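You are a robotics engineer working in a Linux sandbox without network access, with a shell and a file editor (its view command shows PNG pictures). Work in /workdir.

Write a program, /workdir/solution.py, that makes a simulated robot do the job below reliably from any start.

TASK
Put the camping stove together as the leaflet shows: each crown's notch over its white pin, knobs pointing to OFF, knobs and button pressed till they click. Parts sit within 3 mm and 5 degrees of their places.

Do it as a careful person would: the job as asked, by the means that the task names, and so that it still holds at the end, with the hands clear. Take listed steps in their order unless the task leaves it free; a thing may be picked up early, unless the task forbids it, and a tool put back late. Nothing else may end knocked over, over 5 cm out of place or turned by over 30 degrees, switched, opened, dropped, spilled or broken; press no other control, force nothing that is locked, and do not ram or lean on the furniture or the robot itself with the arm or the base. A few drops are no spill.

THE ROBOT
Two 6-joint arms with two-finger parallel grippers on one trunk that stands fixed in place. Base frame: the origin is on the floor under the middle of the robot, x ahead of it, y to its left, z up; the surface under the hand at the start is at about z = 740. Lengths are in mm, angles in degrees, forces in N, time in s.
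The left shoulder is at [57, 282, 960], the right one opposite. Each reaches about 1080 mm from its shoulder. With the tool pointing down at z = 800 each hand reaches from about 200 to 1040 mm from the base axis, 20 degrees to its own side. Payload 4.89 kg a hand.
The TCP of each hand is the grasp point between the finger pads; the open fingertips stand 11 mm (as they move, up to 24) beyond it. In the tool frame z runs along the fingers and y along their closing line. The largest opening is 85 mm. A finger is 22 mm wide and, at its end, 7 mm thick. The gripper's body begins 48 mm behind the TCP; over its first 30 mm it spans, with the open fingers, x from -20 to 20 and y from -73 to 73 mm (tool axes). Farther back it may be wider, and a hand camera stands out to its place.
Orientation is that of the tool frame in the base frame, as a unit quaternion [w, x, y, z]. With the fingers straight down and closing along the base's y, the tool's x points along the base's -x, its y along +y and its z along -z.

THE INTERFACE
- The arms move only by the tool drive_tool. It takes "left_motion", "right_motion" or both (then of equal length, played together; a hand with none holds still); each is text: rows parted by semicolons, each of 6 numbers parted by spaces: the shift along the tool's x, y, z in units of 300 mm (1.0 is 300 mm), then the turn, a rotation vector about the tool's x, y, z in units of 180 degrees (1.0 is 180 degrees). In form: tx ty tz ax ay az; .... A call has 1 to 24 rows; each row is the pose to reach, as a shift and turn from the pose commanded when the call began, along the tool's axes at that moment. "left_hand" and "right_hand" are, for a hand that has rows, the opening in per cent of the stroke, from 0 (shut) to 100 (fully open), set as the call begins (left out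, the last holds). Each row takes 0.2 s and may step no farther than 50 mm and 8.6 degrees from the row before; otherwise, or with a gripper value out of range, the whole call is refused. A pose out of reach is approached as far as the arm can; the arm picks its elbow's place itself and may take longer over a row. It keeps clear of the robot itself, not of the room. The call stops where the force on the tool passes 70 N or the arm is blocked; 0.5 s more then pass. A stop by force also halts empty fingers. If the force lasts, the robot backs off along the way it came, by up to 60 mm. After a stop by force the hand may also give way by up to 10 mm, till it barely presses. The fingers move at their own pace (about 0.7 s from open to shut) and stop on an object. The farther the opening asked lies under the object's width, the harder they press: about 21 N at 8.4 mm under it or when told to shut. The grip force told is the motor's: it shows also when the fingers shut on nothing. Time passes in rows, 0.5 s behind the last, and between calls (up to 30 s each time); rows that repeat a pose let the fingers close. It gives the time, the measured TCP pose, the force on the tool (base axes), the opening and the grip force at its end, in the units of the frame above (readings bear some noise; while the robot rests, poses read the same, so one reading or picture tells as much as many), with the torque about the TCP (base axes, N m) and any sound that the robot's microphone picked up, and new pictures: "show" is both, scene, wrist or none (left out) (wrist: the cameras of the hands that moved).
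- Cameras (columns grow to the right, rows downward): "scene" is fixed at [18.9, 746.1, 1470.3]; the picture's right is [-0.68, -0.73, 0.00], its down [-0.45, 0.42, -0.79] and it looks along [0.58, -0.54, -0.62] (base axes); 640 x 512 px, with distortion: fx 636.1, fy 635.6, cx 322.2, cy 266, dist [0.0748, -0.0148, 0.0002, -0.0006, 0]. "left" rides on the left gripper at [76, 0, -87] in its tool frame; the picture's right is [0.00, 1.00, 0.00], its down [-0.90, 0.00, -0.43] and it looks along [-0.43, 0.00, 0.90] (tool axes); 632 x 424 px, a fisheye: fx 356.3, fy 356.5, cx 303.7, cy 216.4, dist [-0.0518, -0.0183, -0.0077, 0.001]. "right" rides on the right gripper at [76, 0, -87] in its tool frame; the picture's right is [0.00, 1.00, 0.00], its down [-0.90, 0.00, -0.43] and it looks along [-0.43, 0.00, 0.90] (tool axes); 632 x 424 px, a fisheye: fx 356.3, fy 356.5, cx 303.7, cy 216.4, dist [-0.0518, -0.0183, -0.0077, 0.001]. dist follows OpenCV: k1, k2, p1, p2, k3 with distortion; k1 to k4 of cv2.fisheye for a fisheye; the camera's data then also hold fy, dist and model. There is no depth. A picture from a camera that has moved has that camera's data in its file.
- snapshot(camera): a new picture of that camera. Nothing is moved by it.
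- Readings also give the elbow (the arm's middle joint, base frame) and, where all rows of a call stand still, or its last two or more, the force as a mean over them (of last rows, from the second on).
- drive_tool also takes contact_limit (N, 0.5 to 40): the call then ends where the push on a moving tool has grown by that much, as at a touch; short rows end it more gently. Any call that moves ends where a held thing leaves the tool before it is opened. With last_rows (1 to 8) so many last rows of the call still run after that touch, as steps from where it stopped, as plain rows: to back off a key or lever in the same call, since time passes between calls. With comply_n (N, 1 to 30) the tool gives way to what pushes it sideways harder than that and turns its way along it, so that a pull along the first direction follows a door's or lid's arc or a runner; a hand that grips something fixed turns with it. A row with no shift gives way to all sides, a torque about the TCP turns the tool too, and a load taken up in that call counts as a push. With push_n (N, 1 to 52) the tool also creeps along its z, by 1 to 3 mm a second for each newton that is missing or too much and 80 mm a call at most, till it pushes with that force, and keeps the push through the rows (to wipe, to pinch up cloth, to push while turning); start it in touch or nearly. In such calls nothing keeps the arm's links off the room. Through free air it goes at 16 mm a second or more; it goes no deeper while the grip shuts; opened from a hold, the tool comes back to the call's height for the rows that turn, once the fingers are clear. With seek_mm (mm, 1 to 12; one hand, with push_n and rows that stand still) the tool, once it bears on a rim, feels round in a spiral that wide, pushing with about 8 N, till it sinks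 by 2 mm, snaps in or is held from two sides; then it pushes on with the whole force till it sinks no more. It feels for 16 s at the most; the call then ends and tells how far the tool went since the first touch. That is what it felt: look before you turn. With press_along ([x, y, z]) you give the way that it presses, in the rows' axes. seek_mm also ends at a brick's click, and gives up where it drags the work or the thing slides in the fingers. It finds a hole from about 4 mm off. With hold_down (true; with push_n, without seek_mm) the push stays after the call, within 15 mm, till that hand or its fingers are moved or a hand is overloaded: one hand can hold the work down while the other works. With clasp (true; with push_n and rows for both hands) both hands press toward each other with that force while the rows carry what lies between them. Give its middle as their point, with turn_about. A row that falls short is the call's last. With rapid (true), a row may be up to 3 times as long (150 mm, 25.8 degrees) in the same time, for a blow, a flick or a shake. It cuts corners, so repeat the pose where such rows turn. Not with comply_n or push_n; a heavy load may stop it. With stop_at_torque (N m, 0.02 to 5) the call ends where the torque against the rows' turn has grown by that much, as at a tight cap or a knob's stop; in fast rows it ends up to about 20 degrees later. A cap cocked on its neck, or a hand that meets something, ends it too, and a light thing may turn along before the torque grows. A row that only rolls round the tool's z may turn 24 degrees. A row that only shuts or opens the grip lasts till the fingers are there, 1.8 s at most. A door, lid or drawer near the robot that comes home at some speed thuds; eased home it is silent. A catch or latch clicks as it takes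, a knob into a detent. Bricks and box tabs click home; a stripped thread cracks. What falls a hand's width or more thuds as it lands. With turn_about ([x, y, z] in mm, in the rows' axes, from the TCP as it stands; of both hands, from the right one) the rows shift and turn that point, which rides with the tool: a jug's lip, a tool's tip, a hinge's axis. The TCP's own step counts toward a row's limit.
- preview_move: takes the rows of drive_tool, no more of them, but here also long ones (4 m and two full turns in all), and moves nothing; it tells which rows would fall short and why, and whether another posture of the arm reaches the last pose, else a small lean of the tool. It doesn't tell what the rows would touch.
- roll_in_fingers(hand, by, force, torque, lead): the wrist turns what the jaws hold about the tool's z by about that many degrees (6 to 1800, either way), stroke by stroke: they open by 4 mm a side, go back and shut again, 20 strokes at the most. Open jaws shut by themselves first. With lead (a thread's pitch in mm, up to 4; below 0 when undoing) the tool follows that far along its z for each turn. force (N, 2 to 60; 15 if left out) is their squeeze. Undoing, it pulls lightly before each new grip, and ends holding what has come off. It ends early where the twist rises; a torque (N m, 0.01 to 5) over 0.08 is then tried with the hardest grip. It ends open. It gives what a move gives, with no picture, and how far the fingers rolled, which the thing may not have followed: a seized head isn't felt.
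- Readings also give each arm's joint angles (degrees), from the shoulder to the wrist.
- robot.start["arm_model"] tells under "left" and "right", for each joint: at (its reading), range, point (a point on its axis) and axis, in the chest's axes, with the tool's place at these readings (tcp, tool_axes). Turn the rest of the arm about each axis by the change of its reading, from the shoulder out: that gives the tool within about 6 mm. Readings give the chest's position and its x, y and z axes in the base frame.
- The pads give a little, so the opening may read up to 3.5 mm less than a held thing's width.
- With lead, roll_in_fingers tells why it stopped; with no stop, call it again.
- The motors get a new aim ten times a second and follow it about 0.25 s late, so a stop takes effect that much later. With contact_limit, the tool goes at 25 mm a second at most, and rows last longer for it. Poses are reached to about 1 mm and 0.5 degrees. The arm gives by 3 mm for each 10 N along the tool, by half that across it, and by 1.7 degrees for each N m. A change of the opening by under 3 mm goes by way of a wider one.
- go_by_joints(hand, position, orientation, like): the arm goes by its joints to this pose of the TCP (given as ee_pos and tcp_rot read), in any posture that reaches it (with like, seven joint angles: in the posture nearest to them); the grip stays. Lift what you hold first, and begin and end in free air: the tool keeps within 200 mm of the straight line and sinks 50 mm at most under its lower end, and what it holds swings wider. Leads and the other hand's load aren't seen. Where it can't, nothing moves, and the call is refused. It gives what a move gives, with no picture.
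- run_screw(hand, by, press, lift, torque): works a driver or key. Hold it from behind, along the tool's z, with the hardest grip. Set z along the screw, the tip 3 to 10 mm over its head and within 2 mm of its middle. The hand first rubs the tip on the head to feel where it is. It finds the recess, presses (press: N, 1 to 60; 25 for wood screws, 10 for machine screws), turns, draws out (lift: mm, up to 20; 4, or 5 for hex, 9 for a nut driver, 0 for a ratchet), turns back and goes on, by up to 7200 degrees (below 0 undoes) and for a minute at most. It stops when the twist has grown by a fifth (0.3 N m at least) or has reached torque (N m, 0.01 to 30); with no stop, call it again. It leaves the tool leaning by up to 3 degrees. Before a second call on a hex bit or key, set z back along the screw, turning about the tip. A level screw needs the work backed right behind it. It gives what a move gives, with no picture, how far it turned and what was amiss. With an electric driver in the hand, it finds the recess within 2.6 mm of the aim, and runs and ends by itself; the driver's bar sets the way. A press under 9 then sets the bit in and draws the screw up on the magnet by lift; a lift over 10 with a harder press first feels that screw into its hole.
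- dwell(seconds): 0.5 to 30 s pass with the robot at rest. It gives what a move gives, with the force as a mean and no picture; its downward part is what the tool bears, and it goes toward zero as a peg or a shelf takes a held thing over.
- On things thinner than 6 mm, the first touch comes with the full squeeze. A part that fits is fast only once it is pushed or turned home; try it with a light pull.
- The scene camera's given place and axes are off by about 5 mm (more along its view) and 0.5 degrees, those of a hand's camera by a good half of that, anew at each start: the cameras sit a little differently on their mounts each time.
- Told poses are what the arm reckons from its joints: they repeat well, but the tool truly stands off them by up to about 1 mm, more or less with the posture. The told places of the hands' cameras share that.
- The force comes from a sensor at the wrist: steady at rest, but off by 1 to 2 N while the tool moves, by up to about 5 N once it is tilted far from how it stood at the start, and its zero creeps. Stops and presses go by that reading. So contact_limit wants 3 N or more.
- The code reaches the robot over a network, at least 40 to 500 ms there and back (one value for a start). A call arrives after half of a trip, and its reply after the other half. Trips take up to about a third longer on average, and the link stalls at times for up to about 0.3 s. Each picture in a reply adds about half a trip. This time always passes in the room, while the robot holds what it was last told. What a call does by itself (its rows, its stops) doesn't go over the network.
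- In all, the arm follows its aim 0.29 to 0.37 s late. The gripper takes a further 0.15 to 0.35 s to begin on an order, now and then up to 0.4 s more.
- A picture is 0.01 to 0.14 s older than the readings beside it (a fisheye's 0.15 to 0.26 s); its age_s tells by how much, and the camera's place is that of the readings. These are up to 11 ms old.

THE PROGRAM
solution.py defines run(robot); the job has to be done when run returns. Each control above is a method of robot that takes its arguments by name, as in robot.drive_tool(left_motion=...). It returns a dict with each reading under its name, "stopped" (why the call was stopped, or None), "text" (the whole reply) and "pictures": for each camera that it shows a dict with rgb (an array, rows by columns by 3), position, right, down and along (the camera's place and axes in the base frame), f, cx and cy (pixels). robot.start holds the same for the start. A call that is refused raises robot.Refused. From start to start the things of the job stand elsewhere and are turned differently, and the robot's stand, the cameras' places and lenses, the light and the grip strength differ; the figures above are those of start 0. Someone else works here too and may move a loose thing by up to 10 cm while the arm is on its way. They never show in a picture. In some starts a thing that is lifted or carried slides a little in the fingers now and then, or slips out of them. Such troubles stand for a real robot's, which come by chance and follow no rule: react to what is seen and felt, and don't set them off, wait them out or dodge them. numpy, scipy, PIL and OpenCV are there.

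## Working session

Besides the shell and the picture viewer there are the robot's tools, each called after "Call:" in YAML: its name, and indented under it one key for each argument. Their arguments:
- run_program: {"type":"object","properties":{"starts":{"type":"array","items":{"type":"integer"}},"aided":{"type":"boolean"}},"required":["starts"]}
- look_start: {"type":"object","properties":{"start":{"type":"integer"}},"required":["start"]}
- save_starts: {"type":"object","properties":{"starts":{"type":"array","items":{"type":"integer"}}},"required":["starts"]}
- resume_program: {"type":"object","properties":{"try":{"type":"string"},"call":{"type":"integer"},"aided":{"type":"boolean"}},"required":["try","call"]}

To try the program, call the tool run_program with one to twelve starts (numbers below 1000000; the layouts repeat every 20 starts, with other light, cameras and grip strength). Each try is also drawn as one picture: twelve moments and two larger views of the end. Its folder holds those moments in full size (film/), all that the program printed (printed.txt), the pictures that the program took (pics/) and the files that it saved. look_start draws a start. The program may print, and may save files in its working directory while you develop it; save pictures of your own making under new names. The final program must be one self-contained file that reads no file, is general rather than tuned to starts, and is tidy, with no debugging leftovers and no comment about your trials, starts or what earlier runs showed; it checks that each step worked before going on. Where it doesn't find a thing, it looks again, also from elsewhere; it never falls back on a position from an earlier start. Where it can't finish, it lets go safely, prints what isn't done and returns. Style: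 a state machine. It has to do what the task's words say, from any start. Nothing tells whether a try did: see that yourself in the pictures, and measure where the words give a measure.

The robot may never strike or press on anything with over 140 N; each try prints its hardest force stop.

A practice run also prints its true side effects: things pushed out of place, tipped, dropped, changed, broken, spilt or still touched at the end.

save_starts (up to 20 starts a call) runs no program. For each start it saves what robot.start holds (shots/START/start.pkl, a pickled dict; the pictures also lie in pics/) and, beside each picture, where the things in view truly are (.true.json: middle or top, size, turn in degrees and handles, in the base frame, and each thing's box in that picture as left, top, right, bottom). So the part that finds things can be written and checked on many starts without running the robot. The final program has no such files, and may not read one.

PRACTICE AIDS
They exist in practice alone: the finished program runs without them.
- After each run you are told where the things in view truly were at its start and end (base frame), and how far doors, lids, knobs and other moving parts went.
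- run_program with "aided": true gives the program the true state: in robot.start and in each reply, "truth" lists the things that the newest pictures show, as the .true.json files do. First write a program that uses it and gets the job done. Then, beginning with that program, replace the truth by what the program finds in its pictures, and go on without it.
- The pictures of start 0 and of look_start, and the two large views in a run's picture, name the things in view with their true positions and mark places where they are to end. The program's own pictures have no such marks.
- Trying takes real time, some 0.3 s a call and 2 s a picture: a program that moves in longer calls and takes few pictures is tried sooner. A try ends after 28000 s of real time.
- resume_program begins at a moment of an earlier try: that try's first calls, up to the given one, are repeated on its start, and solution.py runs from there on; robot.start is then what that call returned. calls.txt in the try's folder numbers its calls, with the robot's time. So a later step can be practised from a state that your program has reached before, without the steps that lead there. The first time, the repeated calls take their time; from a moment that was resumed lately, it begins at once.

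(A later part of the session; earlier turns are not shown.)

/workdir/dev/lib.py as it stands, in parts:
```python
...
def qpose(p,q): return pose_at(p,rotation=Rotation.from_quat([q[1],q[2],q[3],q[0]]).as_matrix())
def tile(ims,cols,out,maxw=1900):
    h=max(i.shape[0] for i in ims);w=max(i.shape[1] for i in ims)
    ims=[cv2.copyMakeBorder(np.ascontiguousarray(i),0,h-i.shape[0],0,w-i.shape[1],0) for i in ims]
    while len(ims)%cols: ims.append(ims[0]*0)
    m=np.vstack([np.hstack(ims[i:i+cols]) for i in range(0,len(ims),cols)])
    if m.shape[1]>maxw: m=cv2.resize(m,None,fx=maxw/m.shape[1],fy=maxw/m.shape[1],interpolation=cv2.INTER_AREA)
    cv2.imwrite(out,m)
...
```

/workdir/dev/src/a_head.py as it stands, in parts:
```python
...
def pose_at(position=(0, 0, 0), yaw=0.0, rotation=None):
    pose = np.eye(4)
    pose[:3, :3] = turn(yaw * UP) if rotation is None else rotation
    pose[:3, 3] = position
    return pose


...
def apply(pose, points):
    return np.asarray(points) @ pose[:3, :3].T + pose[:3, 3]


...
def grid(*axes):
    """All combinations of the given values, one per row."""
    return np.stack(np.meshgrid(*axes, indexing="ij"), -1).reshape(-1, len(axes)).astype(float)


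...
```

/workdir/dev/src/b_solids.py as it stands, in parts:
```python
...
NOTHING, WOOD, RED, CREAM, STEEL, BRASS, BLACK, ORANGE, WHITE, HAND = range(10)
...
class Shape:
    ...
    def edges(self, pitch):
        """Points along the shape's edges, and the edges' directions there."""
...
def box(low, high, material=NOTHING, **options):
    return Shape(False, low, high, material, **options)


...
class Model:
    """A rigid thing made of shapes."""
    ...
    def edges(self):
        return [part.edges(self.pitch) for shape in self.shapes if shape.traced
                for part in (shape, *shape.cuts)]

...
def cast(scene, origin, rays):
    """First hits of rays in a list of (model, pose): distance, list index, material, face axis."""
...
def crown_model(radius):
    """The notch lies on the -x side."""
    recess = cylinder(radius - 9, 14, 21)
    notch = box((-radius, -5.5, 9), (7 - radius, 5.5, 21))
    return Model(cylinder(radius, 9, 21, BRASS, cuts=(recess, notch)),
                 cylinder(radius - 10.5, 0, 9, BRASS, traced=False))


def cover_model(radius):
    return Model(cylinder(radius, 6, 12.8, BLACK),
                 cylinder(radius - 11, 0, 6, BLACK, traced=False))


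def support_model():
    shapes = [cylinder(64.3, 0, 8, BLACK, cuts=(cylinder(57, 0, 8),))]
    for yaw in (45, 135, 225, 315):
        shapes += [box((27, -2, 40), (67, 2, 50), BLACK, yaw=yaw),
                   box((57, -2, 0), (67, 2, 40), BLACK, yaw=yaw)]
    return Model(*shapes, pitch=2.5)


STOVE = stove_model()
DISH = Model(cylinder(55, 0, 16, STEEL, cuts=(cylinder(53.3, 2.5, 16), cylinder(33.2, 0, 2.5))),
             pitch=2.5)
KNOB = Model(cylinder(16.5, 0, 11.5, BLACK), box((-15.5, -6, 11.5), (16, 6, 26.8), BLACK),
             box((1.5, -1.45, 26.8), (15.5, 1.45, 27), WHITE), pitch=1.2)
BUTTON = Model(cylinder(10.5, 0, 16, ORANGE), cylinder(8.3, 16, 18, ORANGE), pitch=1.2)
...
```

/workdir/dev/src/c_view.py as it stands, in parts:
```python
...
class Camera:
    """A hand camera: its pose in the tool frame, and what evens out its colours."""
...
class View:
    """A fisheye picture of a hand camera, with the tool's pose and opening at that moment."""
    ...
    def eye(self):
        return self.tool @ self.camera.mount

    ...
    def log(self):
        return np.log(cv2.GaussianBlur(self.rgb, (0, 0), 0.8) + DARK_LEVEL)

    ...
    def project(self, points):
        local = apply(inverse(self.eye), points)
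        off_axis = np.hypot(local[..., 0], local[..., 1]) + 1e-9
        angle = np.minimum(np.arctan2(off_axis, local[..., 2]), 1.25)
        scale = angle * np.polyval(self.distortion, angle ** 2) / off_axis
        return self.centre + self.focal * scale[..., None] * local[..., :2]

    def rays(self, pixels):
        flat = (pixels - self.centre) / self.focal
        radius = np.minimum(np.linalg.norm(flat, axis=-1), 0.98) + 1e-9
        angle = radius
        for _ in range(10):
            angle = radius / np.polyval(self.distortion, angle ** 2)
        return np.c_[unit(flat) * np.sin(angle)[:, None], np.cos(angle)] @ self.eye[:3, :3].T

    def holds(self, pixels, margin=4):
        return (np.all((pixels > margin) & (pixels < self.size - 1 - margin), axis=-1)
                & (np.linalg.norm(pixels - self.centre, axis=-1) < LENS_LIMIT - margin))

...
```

Call:
run_program:
  starts: [30,31,32,33,34,35,36,37,38,39]
  aided: true

```text
start 30: the program ran to its end; ended at 12 s after 4 calls; force stops 0; side effects: none; picture: runs/008_start30/film.png
truly, at the start (base frame, mm): camping stove middle [778.0, 130.0, 782.0], turned -90.0 degrees; drip dish middle [912.0, 575.0, 748.0], turned -138.0 degrees; pan support middle [683.0, 573.0, 765.0], turned 16.0 degrees; large burner crown middle [532.0, 242.0, 750.0], turned 170.0 degrees; large burner cover middle [691.0, -122.0, 747.0], turned 97.0 degrees; drip dish middle [912.0, -282.0, 748.0], turned -24.0 degrees; pan support middle [731.0, -266.0, 765.0], turned -124.0 degrees; small burner crown middle [562.0, 146.0, 750.0], turned -128.0 degrees; small burner cover middle [947.0, 393.0, 747.0], turned -98.0 degrees; stove knob middle [778.0, 383.0, 753.0], turned -96.0 degrees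; stove knob middle [546.0, -62.0, 753.0], turned 160.0 degrees; igniter button middle [884.0, -144.0, 749.0], turned -46.0 degrees
truly, at the end (base frame, mm): camping stove middle [778.0, 130.0, 782.0], turned -90.0 degrees; drip dish middle [912.0, 575.0, 748.0], turned -138.0 degrees; pan support middle [683.0, 573.0, 765.0], turned 16.0 degrees; large burner crown middle [532.0, 242.0, 750.0], turned 170.0 degrees; large burner cover middle [691.0, -122.0, 747.0], turned 97.0 degrees; drip dish middle [912.0, -282.0, 748.0], turned -24.0 degrees; pan support middle [731.0, -266.0, 765.0], turned -124.0 degrees; small burner crown middle [562.0, 146.0, 750.0], turned -128.0 degrees; small burner cover middle [947.0, 393.0, 747.0], turned -98.0 degrees; stove knob middle [778.0, 383.0, 753.0], turned -96.0 degrees; stove knob middle [546.0, -62.0, 753.0], turned 160.0 degrees; igniter button middle [884.0, -144.0, 749.0], turned -46.0 degrees

start 31: the program ran to its end; ended at 12 s after 4 calls; force stops 0; side effects: none; picture: runs/008_start31/film.png
truly, at the start (base frame, mm): camping stove middle [644.0, 100.0, 782.0], turned 10.0 degrees; drip dish middle [931.0, 579.0, 748.0], turned 9.0 degrees; pan support middle [518.0, 508.0, 765.0], turned 9.0 degrees; large burner crown middle [703.0, 406.0, 750.0], turned 23.0 degrees; large burner cover middle [707.0, -139.0, 747.0], turned 98.0 degrees; drip dish middle [807.0, -264.0, 748.0], turned -172.0 degrees; pan support middle [615.0, -308.0, 765.0], turned -166.0 degrees; small burner crown middle [796.0, -157.0, 750.0], turned -69.0 degrees; small burner cover middle [880.0, 422.0, 747.0], turned 70.0 degrees; stove knob middle [815.0, 315.0, 753.0], turned 27.0 degrees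; stove knob middle [933.0, -162.0, 753.0], turned 157.0 degrees; igniter button middle [546.0, -108.0, 749.0], turned 93.0 degrees; sprouting dome middle [618.0, 710.0, 758.0], turned 90.0 degrees; sprouting dome middle [693.0, 710.0, 758.0], turned 90.0 degrees; lamp post middle [808.0, 745.0, 831.0], turned -90.0 degrees
truly, at the end (base frame, mm): camping stove middle [644.0, 100.0, 782.0], turned 10.0 degrees; drip dish middle [931.0, 579.0, 748.0], turned 9.0 degrees; pan support middle [518.0, 508.0, 765.0], turned 9.0 degrees; large burner crown middle [703.0, 406.0, 750.0], turned 23.0 degrees; large burner cover middle [707.0, -139.0, 747.0], turned 98.0 degrees; drip dish middle [807.0, -264.0, 748.0], turned -172.0 degrees; pan support middle [615.0, -308.0, 765.0], turned -166.0 degrees; small burner crown middle [796.0, -157.0, 750.0], turned -69.0 degrees; small burner cover middle [880.0, 422.0, 747.0], turned 70.0 degrees; stove knob middle [815.0, 315.0, 753.0], turned 27.0 degrees; stove knob middle [933.0, -162.0, 753.0], turned 157.0 degrees; igniter button middle [546.0, -108.0, 749.0], turned 93.0 degrees

start 32: the program ran to its end; ended at 11 s after 4 calls; force stops 0; side effects: none; picture: runs/008_start32/film.png
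truly, at the start (base frame, mm): camping stove middle [685.0, 166.0, 782.0], turned -91.0 degrees; drip dish middle [727.0, 616.0, 748.0], turned 91.0 degrees; pan support middle [437.0, 590.0, 765.0], turned 38.0 degrees; large burner crown middle [450.0, 382.0, 750.0], turned 10.0 degrees; large burner cover middle [619.0, -147.0, 747.0], turned -40.0 degrees; drip dish middle [745.0, -184.0, 748.0], turned 106.0 degrees; pan support middle [408.0, -140.0, 765.0], turned -75.0 degrees; small burner crown middle [434.0, 64.0, 750.0], turned -84.0 degrees; small burner cover middle [658.0, 468.0, 747.0], turned 55.0 degrees; stove knob middle [840.0, 464.0, 753.0], turned -106.0 degrees; stove knob middle [942.0, -139.0, 753.0], turned 172.0 degrees; igniter button middle [581.0, -257.0, 749.0], turned -76.0 degrees
truly, at the end (base frame, mm): camping stove middle [685.0, 166.0, 782.0], turned -91.0 degrees; drip dish middle [727.0, 616.0, 748.0], turned 91.0 degrees; pan support middle [437.0, 590.0, 765.0], turned 38.0 degrees; large burner crown middle [450.0, 382.0, 750.0], turned 10.0 degrees; large burner cover middle [619.0, -147.0, 747.0], turned -40.0 degrees; drip dish middle [745.0, -184.0, 748.0], turned 106.0 degrees; pan support middle [408.0, -140.0, 765.0], turned -75.0 degrees; small burner crown middle [434.0, 64.0, 750.0], turned -84.0 degrees; small burner cover middle [658.0, 468.0, 747.0], turned 55.0 degrees; stove knob middle [840.0, 464.0, 753.0], turned -106.0 degrees; stove knob middle [942.0, -139.0, 753.0], turned 172.0 degrees; igniter button middle [581.0, -257.0, 749.0], turned -76.0 degrees

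start 33: the program ran to its end; ended at 12 s after 4 calls; force stops 0; side effects: none; picture: runs/008_start33/film.png
truly, at the start (base frame, mm): camping stove middle [678.0, -20.0, 782.0], turned -90.0 degrees; drip dish middle [769.0, 287.0, 748.0], turned 6.0 degrees; pan support middle [492.0, 362.0, 765.0], turned -105.0 degrees; large burner crown middle [408.0, 24.0, 750.0], turned 48.0 degrees; large burner cover middle [609.0, -281.0, 747.0], turned -138.0 degrees; drip dish middle [932.0, -429.0, 748.0], turned 69.0 degrees; pan support middle [550.0, -428.0, 765.0], turned 149.0 degrees; small burner crown middle [444.0, -243.0, 750.0], turned -99.0 degrees; small burner cover middle [660.0, 272.0, 747.0], turned 170.0 degrees; stove knob middle [507.0, 141.0, 753.0], turned 98.0 degrees; stove knob middle [733.0, -256.0, 753.0], turned 131.0 degrees; igniter button middle [713.0, -350.0, 749.0], turned -145.0 degrees; sprouting dome middle [643.0, 560.0, 758.0], turned 90.0 degrees; sprouting dome middle [568.0, 560.0, 758.0], turned 90.0 degrees
truly, at the end (base frame, mm): camping stove middle [678.0, -20.0, 782.0], turned -90.0 degrees; drip dish middle [769.0, 287.0, 748.0], turned 6.0 degrees; pan support middle [492.0, 362.0, 765.0], turned -105.0 degrees; large burner crown middle [408.0, 24.0, 750.0], turned 48.0 degrees; large burner cover middle [609.0, -281.0, 747.0], turned -138.0 degrees; drip dish middle [932.0, -429.0, 748.0], turned 69.0 degrees; pan support middle [550.0, -428.0, 765.0], turned 149.0 degrees; small burner crown middle [444.0, -243.0, 750.0], turned -99.0 degrees; small burner cover middle [660.0, 272.0, 747.0], turned 170.0 degrees; stove knob middle [507.0, 141.0, 753.0], turned 98.0 degrees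; stove knob middle [733.0, -256.0, 753.0], turned 131.0 degrees; igniter button middle [713.0, -350.0, 749.0], turned -145.0 degrees

start 34: the program ran to its end; ended at 12 s after 4 calls; force stops 0; side effects: none; picture: runs/008_start34/film.png
truly, at the start (base frame, mm): camping stove middle [535.0, 140.0, 782.0], turned 173.0 degrees; drip dish middle [762.0, 456.0, 748.0], turned 93.0 degrees; pan support middle [559.0, 585.0, 765.0], turned -171.0 degrees; large burner crown middle [518.0, 386.0, 750.0], turned -38.0 degrees; large burner cover middle [587.0, -107.0, 747.0], turned 145.0 degrees; drip dish middle [826.0, -274.0, 748.0], turned -3.0 degrees; pan support middle [624.0, -270.0, 765.0], turned -68.0 degrees; small burner crown middle [414.0, -117.0, 750.0], turned 19.0 degrees; small burner cover middle [653.0, 429.0, 747.0], turned 106.0 degrees; stove knob middle [370.0, 360.0, 753.0], turned -69.0 degrees; stove knob middle [790.0, -116.0, 753.0], turned 36.0 degrees; igniter button middle [713.0, -110.0, 749.0], turned -55.0 degrees; sprouting dome middle [518.0, 710.0, 758.0], turned 90.0 degrees; lamp post middle [708.0, 745.0, 831.0], turned -90.0 degrees; sprouting dome middle [593.0, 710.0, 758.0], turned 90.0 degrees; sprouting dome middle [518.0, 785.0, 758.0], turned 90.0 degrees
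truly, at the end (base frame, mm): camping stove middle [535.0, 140.0, 782.0], turned 173.0 degrees; drip dish middle [762.0, 456.0, 748.0], turned 93.0 degrees; pan support middle [559.0, 585.0, 765.0], turned -171.0 degrees; large burner crown middle [518.0, 386.0, 750.0], turned -38.0 degrees; large burner cover middle [587.0, -107.0, 747.0], turned 145.0 degrees; drip dish middle [826.0, -274.0, 748.0], turned -3.0 degrees; pan support middle [624.0, -270.0, 765.0], turned -68.0 degrees; small burner crown middle [414.0, -117.0, 750.0], turned 19.0 degrees; small burner cover middle [653.0, 429.0, 747.0], turned 106.0 degrees; stove knob middle [370.0, 360.0, 753.0], turned -69.0 degrees; stove knob middle [790.0, -116.0, 753.0], turned 36.0 degrees; igniter button middle [713.0, -110.0, 749.0], turned -55.0 degrees

start 35: the program ran to its end; ended at 13 s after 4 calls; force stops 0; side effects: none; picture: runs/008_start35/film.png
truly, at the start (base frame, mm): camping stove middle [680.0, 13.0, 782.0], turned -92.0 degrees; drip dish middle [902.0, 355.0, 748.0], turned -29.0 degrees; pan support middle [556.0, 445.0, 765.0], turned -55.0 degrees; large burner crown middle [596.0, 255.0, 750.0], turned 94.0 degrees; large burner cover middle [667.0, -232.0, 747.0], turned 108.0 degrees; drip dish middle [889.0, -403.0, 748.0], turned 99.0 degrees; pan support middle [528.0, -366.0, 765.0], turned 116.0 degrees; small burner crown middle [423.0, -150.0, 750.0], turned -48.0 degrees; small burner cover middle [692.0, 400.0, 747.0], turned 91.0 degrees; stove knob middle [708.0, 277.0, 753.0], turned 53.0 degrees; stove knob middle [804.0, -253.0, 753.0], turned -55.0 degrees; igniter button middle [864.0, -299.0, 749.0], turned -112.0 degrees
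truly, at the end (base frame, mm): camping stove middle [680.0, 13.0, 782.0], turned -92.0 degrees; drip dish middle [902.0, 355.0, 748.0], turned -29.0 degrees; pan support middle [556.0, 445.0, 765.0], turned -55.0 degrees; large burner crown middle [596.0, 255.0, 750.0], turned 94.0 degrees; large burner cover middle [667.0, -232.0, 747.0], turned 108.0 degrees; drip dish middle [889.0, -403.0, 748.0], turned 99.0 degrees; pan support middle [528.0, -366.0, 765.0], turned 116.0 degrees; small burner crown middle [423.0, -150.0, 750.0], turned -48.0 degrees; small burner cover middle [692.0, 400.0, 747.0], turned 91.0 degrees; stove knob middle [708.0, 277.0, 753.0], turned 53.0 degrees; stove knob middle [804.0, -253.0, 753.0], turned -55.0 degrees; igniter button middle [864.0, -299.0, 749.0], turned -112.0 degrees

start 36: the program ran to its end; ended at 12 s after 4 calls; force stops 0; side effects: none; picture: runs/008_start36/film.png
truly, at the start (base frame, mm): camping stove middle [635.0, 150.0, 782.0], turned -90.0 degrees; drip dish middle [761.0, 619.0, 748.0], turned -42.0 degrees; pan support middle [542.0, 604.0, 765.0], turned -85.0 degrees; large burner crown middle [418.0, 160.0, 750.0], turned 160.0 degrees; large burner cover middle [344.0, 26.0, 747.0], turned 65.0 degrees; drip dish middle [655.0, -213.0, 748.0], turned -93.0 degrees; pan support middle [390.0, -242.0, 765.0], turned -143.0 degrees; small burner crown middle [591.0, -108.0, 750.0], turned -53.0 degrees; small burner cover middle [801.0, 457.0, 747.0], turned 172.0 degrees; stove knob middle [519.0, 387.0, 753.0], turned -115.0 degrees; stove knob middle [685.0, -95.0, 753.0], turned 144.0 degrees; igniter button middle [801.0, -232.0, 749.0], turned 155.0 degrees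; sprouting dome middle [518.0, 760.0, 758.0], turned 90.0 degrees; sprouting dome middle [593.0, 760.0, 758.0], turned 90.0 degrees
truly, at the end (base frame, mm): camping stove middle [635.0, 150.0, 782.0], turned -90.0 degrees; drip dish middle [761.0, 619.0, 748.0], turned -42.0 degrees; pan support middle [542.0, 604.0, 765.0], turned -85.0 degrees; large burner crown middle [418.0, 160.0, 750.0], turned 160.0 degrees; large burner cover middle [344.0, 26.0, 747.0], turned 65.0 degrees; drip dish middle [655.0, -213.0, 748.0], turned -93.0 degrees; pan support middle [390.0, -242.0, 765.0], turned -143.0 degrees; small burner crown middle [591.0, -108.0, 750.0], turned -53.0 degrees; small burner cover middle [801.0, 457.0, 747.0], turned 172.0 degrees; stove knob middle [519.0, 387.0, 753.0], turned -115.0 degrees; stove knob middle [685.0, -95.0, 753.0], turned 144.0 degrees; igniter button middle [801.0, -232.0, 749.0], turned 155.0 degrees

start 37: the program ran to its end; ended at 11 s after 4 calls; force stops 0; side effects: none; picture: runs/008_start37/film.png
truly, at the start (base frame, mm): camping stove middle [576.0, 113.0, 782.0], turned 98.0 degrees; drip dish middle [970.0, 536.0, 748.0], turned 155.0 degrees; pan support middle [653.0, 554.0, 765.0], turned 97.0 degrees; large burner crown middle [468.0, 384.0, 750.0], turned -116.0 degrees; large burner cover middle [798.0, -163.0, 747.0], turned 104.0 degrees; drip dish middle [779.0, -286.0, 748.0], turned -113.0 degrees; pan support middle [592.0, -275.0, 765.0], turned 90.0 degrees; small burner crown middle [813.0, 25.0, 750.0], turned 156.0 degrees; small burner cover middle [601.0, 416.0, 747.0], turned 150.0 degrees; stove knob middle [807.0, 397.0, 753.0], turned -130.0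 degrees; stove knob middle [930.0, -163.0, 753.0], turned -17.0 degrees; igniter button middle [620.0, -130.0, 749.0], turned 91.0 degrees; lamp post middle [808.0, 745.0, 831.0], turned -90.0 degrees; sprouting dome middle [618.0, 710.0, 758.0], turned 90.0 degrees; sprouting dome middle [693.0, 710.0, 758.0], turned 90.0 degrees
truly, at the end (base frame, mm): camping stove middle [576.0, 113.0, 782.0], turned 98.0 degrees; drip dish middle [970.0, 536.0, 748.0], turned 155.0 degrees; pan support middle [653.0, 554.0, 765.0], turned 97.0 degrees; large burner crown middle [468.0, 384.0, 750.0], turned -116.0 degrees; large burner cover middle [798.0, -163.0, 747.0], turned 104.0 degrees; drip dish middle [779.0, -286.0, 748.0], turned -113.0 degrees; pan support middle [592.0, -275.0, 765.0], turned 90.0 degrees; small burner crown middle [813.0, 25.0, 750.0], turned 156.0 degrees; small burner cover middle [601.0, 416.0, 747.0], turned 150.0 degrees; stove knob middle [807.0, 397.0, 753.0], turned -130.0 degrees; stove knob middle [930.0, -163.0, 753.0], turned -17.0 degrees; igniter button middle [620.0, -130.0, 749.0], turned 91.0 degrees

start 38: the program ran to its end; ended at 11 s after 4 calls; force stops 0; side effects: none; picture: runs/008_start38/film.png
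truly, at the start (base frame, mm): camping stove middle [567.0, -5.0, 782.0], turned 2.0 degrees; drip dish middle [793.0, 490.0, 748.0], turned -114.0 degrees; pan support middle [392.0, 369.0, 765.0], turned -95.0 degrees; large burner crown middle [700.0, 196.0, 750.0], turned -70.0 degrees; large burner cover middle [778.0, -212.0, 747.0], turned 55.0 degrees; drip dish middle [792.0, -423.0, 748.0], turned 127.0 degrees; pan support middle [611.0, -392.0, 765.0], turned 71.0 degrees; small burner crown middle [541.0, -202.0, 750.0], turned -142.0 degrees; small burner cover middle [887.0, 354.0, 747.0], turned 150.0 degrees; stove knob middle [762.0, 295.0, 753.0], turned 37.0 degrees; stove knob middle [616.0, -241.0, 753.0], turned 120.0 degrees; igniter button middle [939.0, -243.0, 749.0], turned 15.0 degrees
truly, at the end (base frame, mm): camping stove middle [567.0, -5.0, 782.0], turned 2.0 degrees; drip dish middle [793.0, 490.0, 748.0], turned -114.0 degrees; pan support middle [392.0, 369.0, 765.0], turned -95.0 degrees; large burner crown middle [700.0, 196.0, 750.0], turned -70.0 degrees; large burner cover middle [778.0, -212.0, 747.0], turned 55.0 degrees; drip dish middle [792.0, -423.0, 748.0], turned 127.0 degrees; pan support middle [611.0, -392.0, 765.0], turned 71.0 degrees; small burner crown middle [541.0, -202.0, 750.0], turned -142.0 degrees; small burner cover middle [887.0, 354.0, 747.0], turned 150.0 degrees; stove knob middle [762.0, 295.0, 753.0], turned 37.0 degrees; stove knob middle [616.0, -241.0, 753.0], turned 120.0 degrees; igniter button middle [939.0, -243.0, 749.0], turned 15.0 degrees

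start 39: the program ran to its end; ended at 13 s after 4 calls; force stops 0; side effects: none; picture: runs/008_start39/film.png
truly, at the start (base frame, mm): camping stove middle [728.0, 130.0, 782.0], turned -90.0 degrees; drip dish middle [723.0, 569.0, 748.0], turned -90.0 degrees; pan support middle [553.0, 523.0, 765.0], turned 146.0 degrees; large burner crown middle [775.0, 447.0, 750.0], turned 17.0 degrees; large burner cover middle [532.0, 74.0, 747.0], turned -123.0 degrees; drip dish middle [801.0, -195.0, 748.0], turned -111.0 degrees; pan support middle [592.0, -252.0, 765.0], turned 11.0 degrees; small burner crown middle [491.0, -52.0, 750.0], turned 152.0 degrees; small burner cover middle [772.0, 368.0, 747.0], turned 177.0 degrees; stove knob middle [838.0, 371.0, 753.0], turned 143.0 degrees; stove knob middle [1016.0, -141.0, 753.0], turned 111.0 degrees; igniter button middle [834.0, -95.0, 749.0], turned 175.0 degrees; sprouting dome middle [618.0, 710.0, 758.0], turned 90.0 degrees; sprouting dome middle [693.0, 710.0, 758.0], turned 90.0 degrees; lamp post middle [808.0, 745.0, 831.0], turned -90.0 degrees; sprouting dome middle [618.0, 785.0, 758.0], turned 90.0 degrees
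truly, at the end (base frame, mm): camping stove middle [728.0, 130.0, 782.0], turned -90.0 degrees; drip dish middle [723.0, 569.0, 748.0], turned -90.0 degrees; pan support middle [553.0, 523.0, 765.0], turned 146.0 degrees; large burner crown middle [775.0, 447.0, 750.0], turned 17.0 degrees; large burner cover middle [532.0, 74.0, 747.0], turned -123.0 degrees; drip dish middle [801.0, -195.0, 748.0], turned -111.0 degrees; pan support middle [592.0, -252.0, 765.0], turned 11.0 degrees; small burner crown middle [491.0, -52.0, 750.0], turned 152.0 degrees; small burner cover middle [772.0, 368.0, 747.0], turned 177.0 degrees; stove knob middle [838.0, 371.0, 753.0], turned 143.0 degrees; stove knob middle [1016.0, -141.0, 753.0], turned 111.0 degrees; igniter button middle [834.0, -95.0, 749.0], turned 175.0 degrees
```

```bash
cd /workdir/dev; cat >> lib.py <<'E'
def rundir(start):
    return sorted(glob.glob(f'/workdir/runs/*_start{start}'))[-1]
def load(start,d=None):
    S=pickle.load(open((d or rundir(start))+'/shots.pkl','rb'))
    cams={'left':Camera(),'right':Camera()}
    V=[]
    for p in S:
        v=View(p,cams[p['side']],qpose(p['tcp'],p['quat']),p['opening']); v.p=p; V.append(v)
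    return V,cams
def sdir(start): return f'/workdir/runs/{"007" if start<30 else "008"}_start{start}'
def truths(V):
    seen={}
    for v in V:
        for t in v.p['truth'] or []: seen[(t['name'],round(t['centre'][0]/30),round(t['centre'][1]/30))]=t
    out=[]
    for t in seen.values():
        if not any(o['name']==t['name'] and np.linalg.norm(np.subtract(o['centre'],t['centre']))<5 for o in out): out.append(t)
    return out
def raw(v): return np.ascontiguousarray(v.p['rgb'][::-1,::-1,::-1])
E
python - <<'E'
from lib import *
V,c=load(22,sdir(22)); tile([raw(v) for v in V[2:]]+[raw(V[0])],3,'m.png')
for s in range(20,40):
    V,c=load(s,sdir(s)); T=truths(V)
    print(s,[(t['name'],[int(a) for a in t['centre'][:2]],int(t['yaw']),t['foot_top_z'][1]) for t in T if t['foot_top_z'][1]>920 ], )
print({t['name']:(t['size'],t['foot_top_z']) for s in range(20,40) for t in truths(load(s,sdir(s))[0])})
E
```

```text
20 [('stove leaflet', [992, 30], -90, 1005.0)]
21 [('stove leaflet', [995, 49], -89, 1005.0)]
22 [('stove leaflet', [985, 195], -92, 1005.0)]
23 [('stove leaflet', [860, 72], -90, 1005.0)]
24 [('stove leaflet', [974, -2], -91, 1005.0)]
25 [('stove leaflet', [981, 171], -90, 1005.0)]
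26 [('stove leaflet', [942, 130], -90, 1005.0)]
27 [('stove leaflet', [892, 130], -90, 1005.0)]
28 [('stove leaflet', [886, 134], -90, 1005.0)]
29 [('stove leaflet', [1048, 86], -91, 1005.0)]
30 [('stove leaflet', [1047, 118], -91, 1005.0)]
31 [('stove leaflet', [979, 116], -88, 1005.0)]
32 [('stove leaflet', [944, 194], -90, 1005.0)]
33 [('stove leaflet', [933, -36], -90, 1005.0)]
34 [('stove leaflet', [873, 142], -90, 1005.0)]
35 [('stove leaflet', [950, 3], -89, 1005.0)]
36 [('stove leaflet', [892, 128], -88, 1005.0)]
37 [('stove leaflet', [966, 121], -88, 1005.0)]
38 [('stove leaflet', [931, 57], -91, 1005.0)]
39 [('stove leaflet', [981, 156], -90, 1005.0)]
{'camping stove': ([380.0, 270.0, 84.0], [740.0, 824.0]), 'drip dish': ([110.0, 110.0, 16.0], [740.0, 756.0]), 'pan support': ([128.0, 128.0, 50.0], [740.0, 790.0]), 'large burner crown': ([57.0, 57.0, 21.0], [740.0, 761.0]), 'large burner cover': ([58.0, 58.0, 14.0], [740.0, 754.0]), 'small burner crown': ([45.0, 45.0, 21.0], [740.0, 761.0]), 'small burner cover': ([46.0, 46.0, 14.0], [740.0, 754.0]), 'stove knob': ([33.0, 34.0, 27.0], [740.0, 767.0]), 'igniter button': ([21.0, 21.0, 18.0], [740.0, 758.0]), 'sprouting dome': ([42.0, 42.0, 37.0], [740.0, 777.0]), 'lamp post': ([28.0, 18.0, 170.0], [746.0, 916.0]), 'post block': ([64.0, 64.0, 36.0], [740.0, 776.0]), 'stove leaflet': ([420.0, 193.0, 265.0], [740.0, 1005.0])}
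```

View /workdir/dev/m.png

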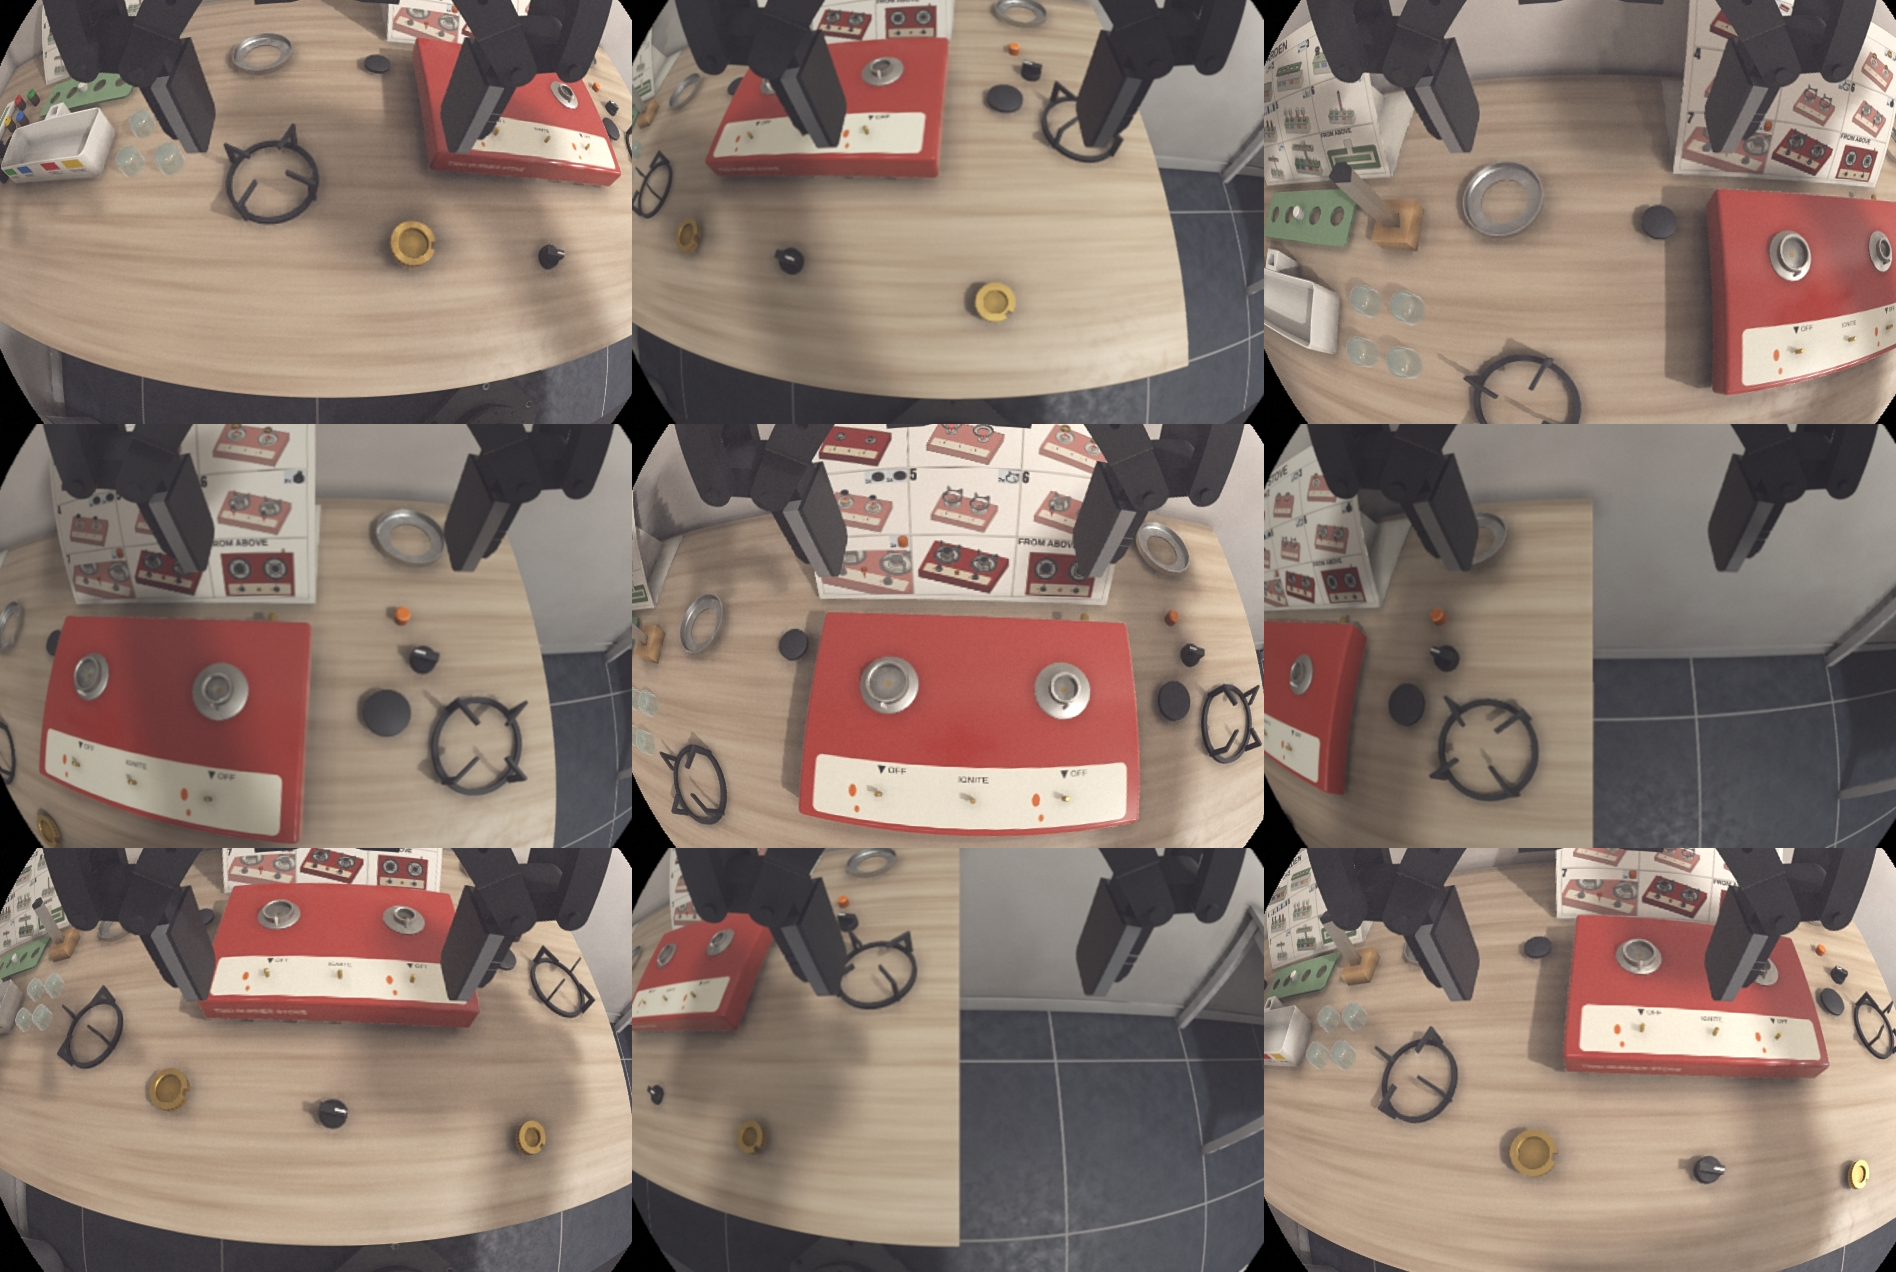

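```bash
cd /workdir/dev; cat > col.py <<'E'
from lib import *
MODELS={'drip dish':DISH,'pan support':support_model(),'large burner crown':crown_model(28.5),'small burner crown':crown_model(22.5),'large burner cover':cover_model(29),'small burner cover':cover_model(23),'stove knob':KNOB,'igniter button':BUTTON}
def true_pose(t):
    if t['name']=='camping stove': return pose_at((*t['centre'][:2],802),t['yaw']+90)@pose_at((-10,0,0))
    return pose_at((*t['centre'][:2],t['foot_top_z'][0]),t['yaw']+90)
def scene_of(T):
    return [(STOVE if t['name']=='camping stove' else MODELS[t['name']],true_pose(t)) for t in T if t['name'] in MODELS or t['name']=='camping stove']
if __name__=='__main__':
  import collections
  D=collections.defaultdict(list)
  for s in range(20,40):
    V,c=load(s,sdir(s)); T=truths(V); sc=scene_of(T)
    lf=[t for t in T if t['name']=='stove leaflet'][0]
    extra=[(Model(box((-120,-230,0),(120,230,280),NOTHING)),pose_at((*lf['centre'][:2],740))),(Model(box((300,-300,0),(1000,500,.1),WOOD)),pose_at((0,0,740)))]
    for side in('left','right'):
        acc=collections.defaultdict(list)
        for v in V:
            if v.p['side']!=side: continue
            px=grid(np.arange(0,632,2),np.arange(0,424,2))
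            d,o,m,f=cast([v.hand]+sc+extra,v.eye[:3,3],v.rays(px))
            m[~v.holds(px,30)]=0
            m=m.reshape(316,212).T
            for k in range(1,9):
                mk=cv2.erode((m==k).astype(np.uint8),np.ones((3,3)))>0
                acc[k].append(v.log[::2,::2][mk])
        w=np.median(np.vstack(acc[WOOD]),0)
        for k in range(1,9):
            a=np.vstack(acc[k])
            if len(a)>5:
                a=a-(w if k!=WOOD else 0)
                fe=np.c_[a.mean(1),a[:,0]-a[:,1],a[:,1]-a[:,2]]
                D[k].append(np.percentile(fe,[10,50,90],axis=0))
  for k in D:
    a=np.array(D[k]); print('NOTHING WOOD RED CREAM STEEL BRASS BLACK ORANGE WHITE'.split()[k],len(a))
    for j,n in enumerate(['shade','r-g','g-b']):
        print('   ',n,'median: min/med/max',np.percentile(a[:,1,j],[0,50,100]),' p10 min/med',np.percentile(a[:,0,j],[0,50]),' p90 med/max',np.percentile(a[:,2,j],[50,100]))
E
python col.py
```

```text
WOOD 40
    shade median: min/med/max [4.68 4.87 5.09]  p10 min/med [4.39 4.58]  p90 med/max [5.03 5.23]
    r-g median: min/med/max [0.08 0.12 0.21]  p10 min/med [0.06 0.11]  p90 med/max [0.14 0.22]
    g-b median: min/med/max [0.08 0.12 0.18]  p10 min/med [0.05 0.09]  p90 med/max [0.13 0.19]
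RED 40
    shade median: min/med/max [-0.57 -0.39 -0.26]  p10 min/med [-0.73 -0.58]  p90 med/max [-0.27 -0.14]
    r-g median: min/med/max [0.42 0.5  0.56]  p10 min/med [0.21 0.3 ]  p90 med/max [0.58 0.64]
    g-b median: min/med/max [-0.11 -0.09 -0.07]  p10 min/med [-0.16 -0.12]  p90 med/max [-0.07 -0.05]
CREAM 40
    shade median: min/med/max [0.09 0.3  0.42]  p10 min/med [-0.15  0.16]  p90 med/max [0.41 0.52]
    r-g median: min/med/max [-0.1  -0.08 -0.06]  p10 min/med [-0.11 -0.09]  p90 med/max [-0.06  0.13]
    g-b median: min/med/max [-0.07 -0.04 -0.02]  p10 min/med [-0.08 -0.05]  p90 med/max [-0.03 -0.01]
STEEL 40
    shade median: min/med/max [-0.33 -0.16 -0.03]  p10 min/med [-0.53 -0.37]  p90 med/max [0.09 0.29]
    r-g median: min/med/max [-0.08 -0.07 -0.06]  p10 min/med [-0.1  -0.09]  p90 med/max [-0.04  0.01]
    g-b median: min/med/max [-0.1  -0.09 -0.08]  p10 min/med [-0.12 -0.1 ]  p90 med/max [-0.07 -0.04]
BRASS 40
    shade median: min/med/max [-0.53 -0.31  0.02]  p10 min/med [-0.67 -0.53]  p90 med/max [-0.02  0.25]
    r-g median: min/med/max [0.06 0.07 0.09]  p10 min/med [0.02 0.05]  p90 med/max [0.09 0.12]
    g-b median: min/med/max [0.16 0.24 0.31]  p10 min/med [-0.06  0.16]  p90 med/max [0.3  0.34]
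BLACK 40
    shade median: min/med/max [-0.75 -0.67 -0.6 ]  p10 min/med [-0.96 -0.83]  p90 med/max [-0.51 -0.26]
    r-g median: min/med/max [-0.09 -0.07 -0.04]  p10 min/med [-0.1  -0.09]  p90 med/max [-0.04 -0.  ]
    g-b median: min/med/max [-0.19 -0.17 -0.14]  p10 min/med [-0.21 -0.19]  p90 med/max [-0.12 -0.04]
ORANGE 35
    shade median: min/med/max [-0.51 -0.23  0.23]  p10 min/med [-0.79 -0.52]  p90 med/max [-0.07  0.42]
    r-g median: min/med/max [0.06 0.35 0.39]  p10 min/med [-0.04  0.23]  p90 med/max [0.4  0.48]
    g-b median: min/med/max [0.03 0.23 0.37]  p10 min/med [-0.04  0.06]  p90 med/max [0.37 0.52]
```

```bash
cd /workdir/dev; cat > t2.py <<'E'
from lib import *
ims=[]
for s,ks in((34,[4,5,6,7]),(23,[4,7])):
    V,c=load(s,sdir(s)); T=truths(V); lf=[t for t in T if t['name']=='stove leaflet'][0]
    P=pose_at((*lf['centre'][:2],740),lf['yaw']+90)
    for k in ks:
        v=V[k]; im=np.ascontiguousarray(v.p['rgb'][...,::-1]).copy()
        pts,_=box((-96.5,-210,0),(96.5,210,265)).edges(6)
        for u in v.project(apply(P,pts)): cv2.circle(im,tuple(np.round(u).astype(int)),0,(0,255,0),-1)
        for y in (-210,210):
          for u in v.project(apply(P,np.linspace((-96.5,y,0),(70,y,265),50))): cv2.circle(im,tuple(np.round(u).astype(int)),1,(255,0,0),-1)
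        ims.append(im[::-1,::-1])
tile(ims,3,'m.png')
E
python t2.py
```

```text
(no output)
```

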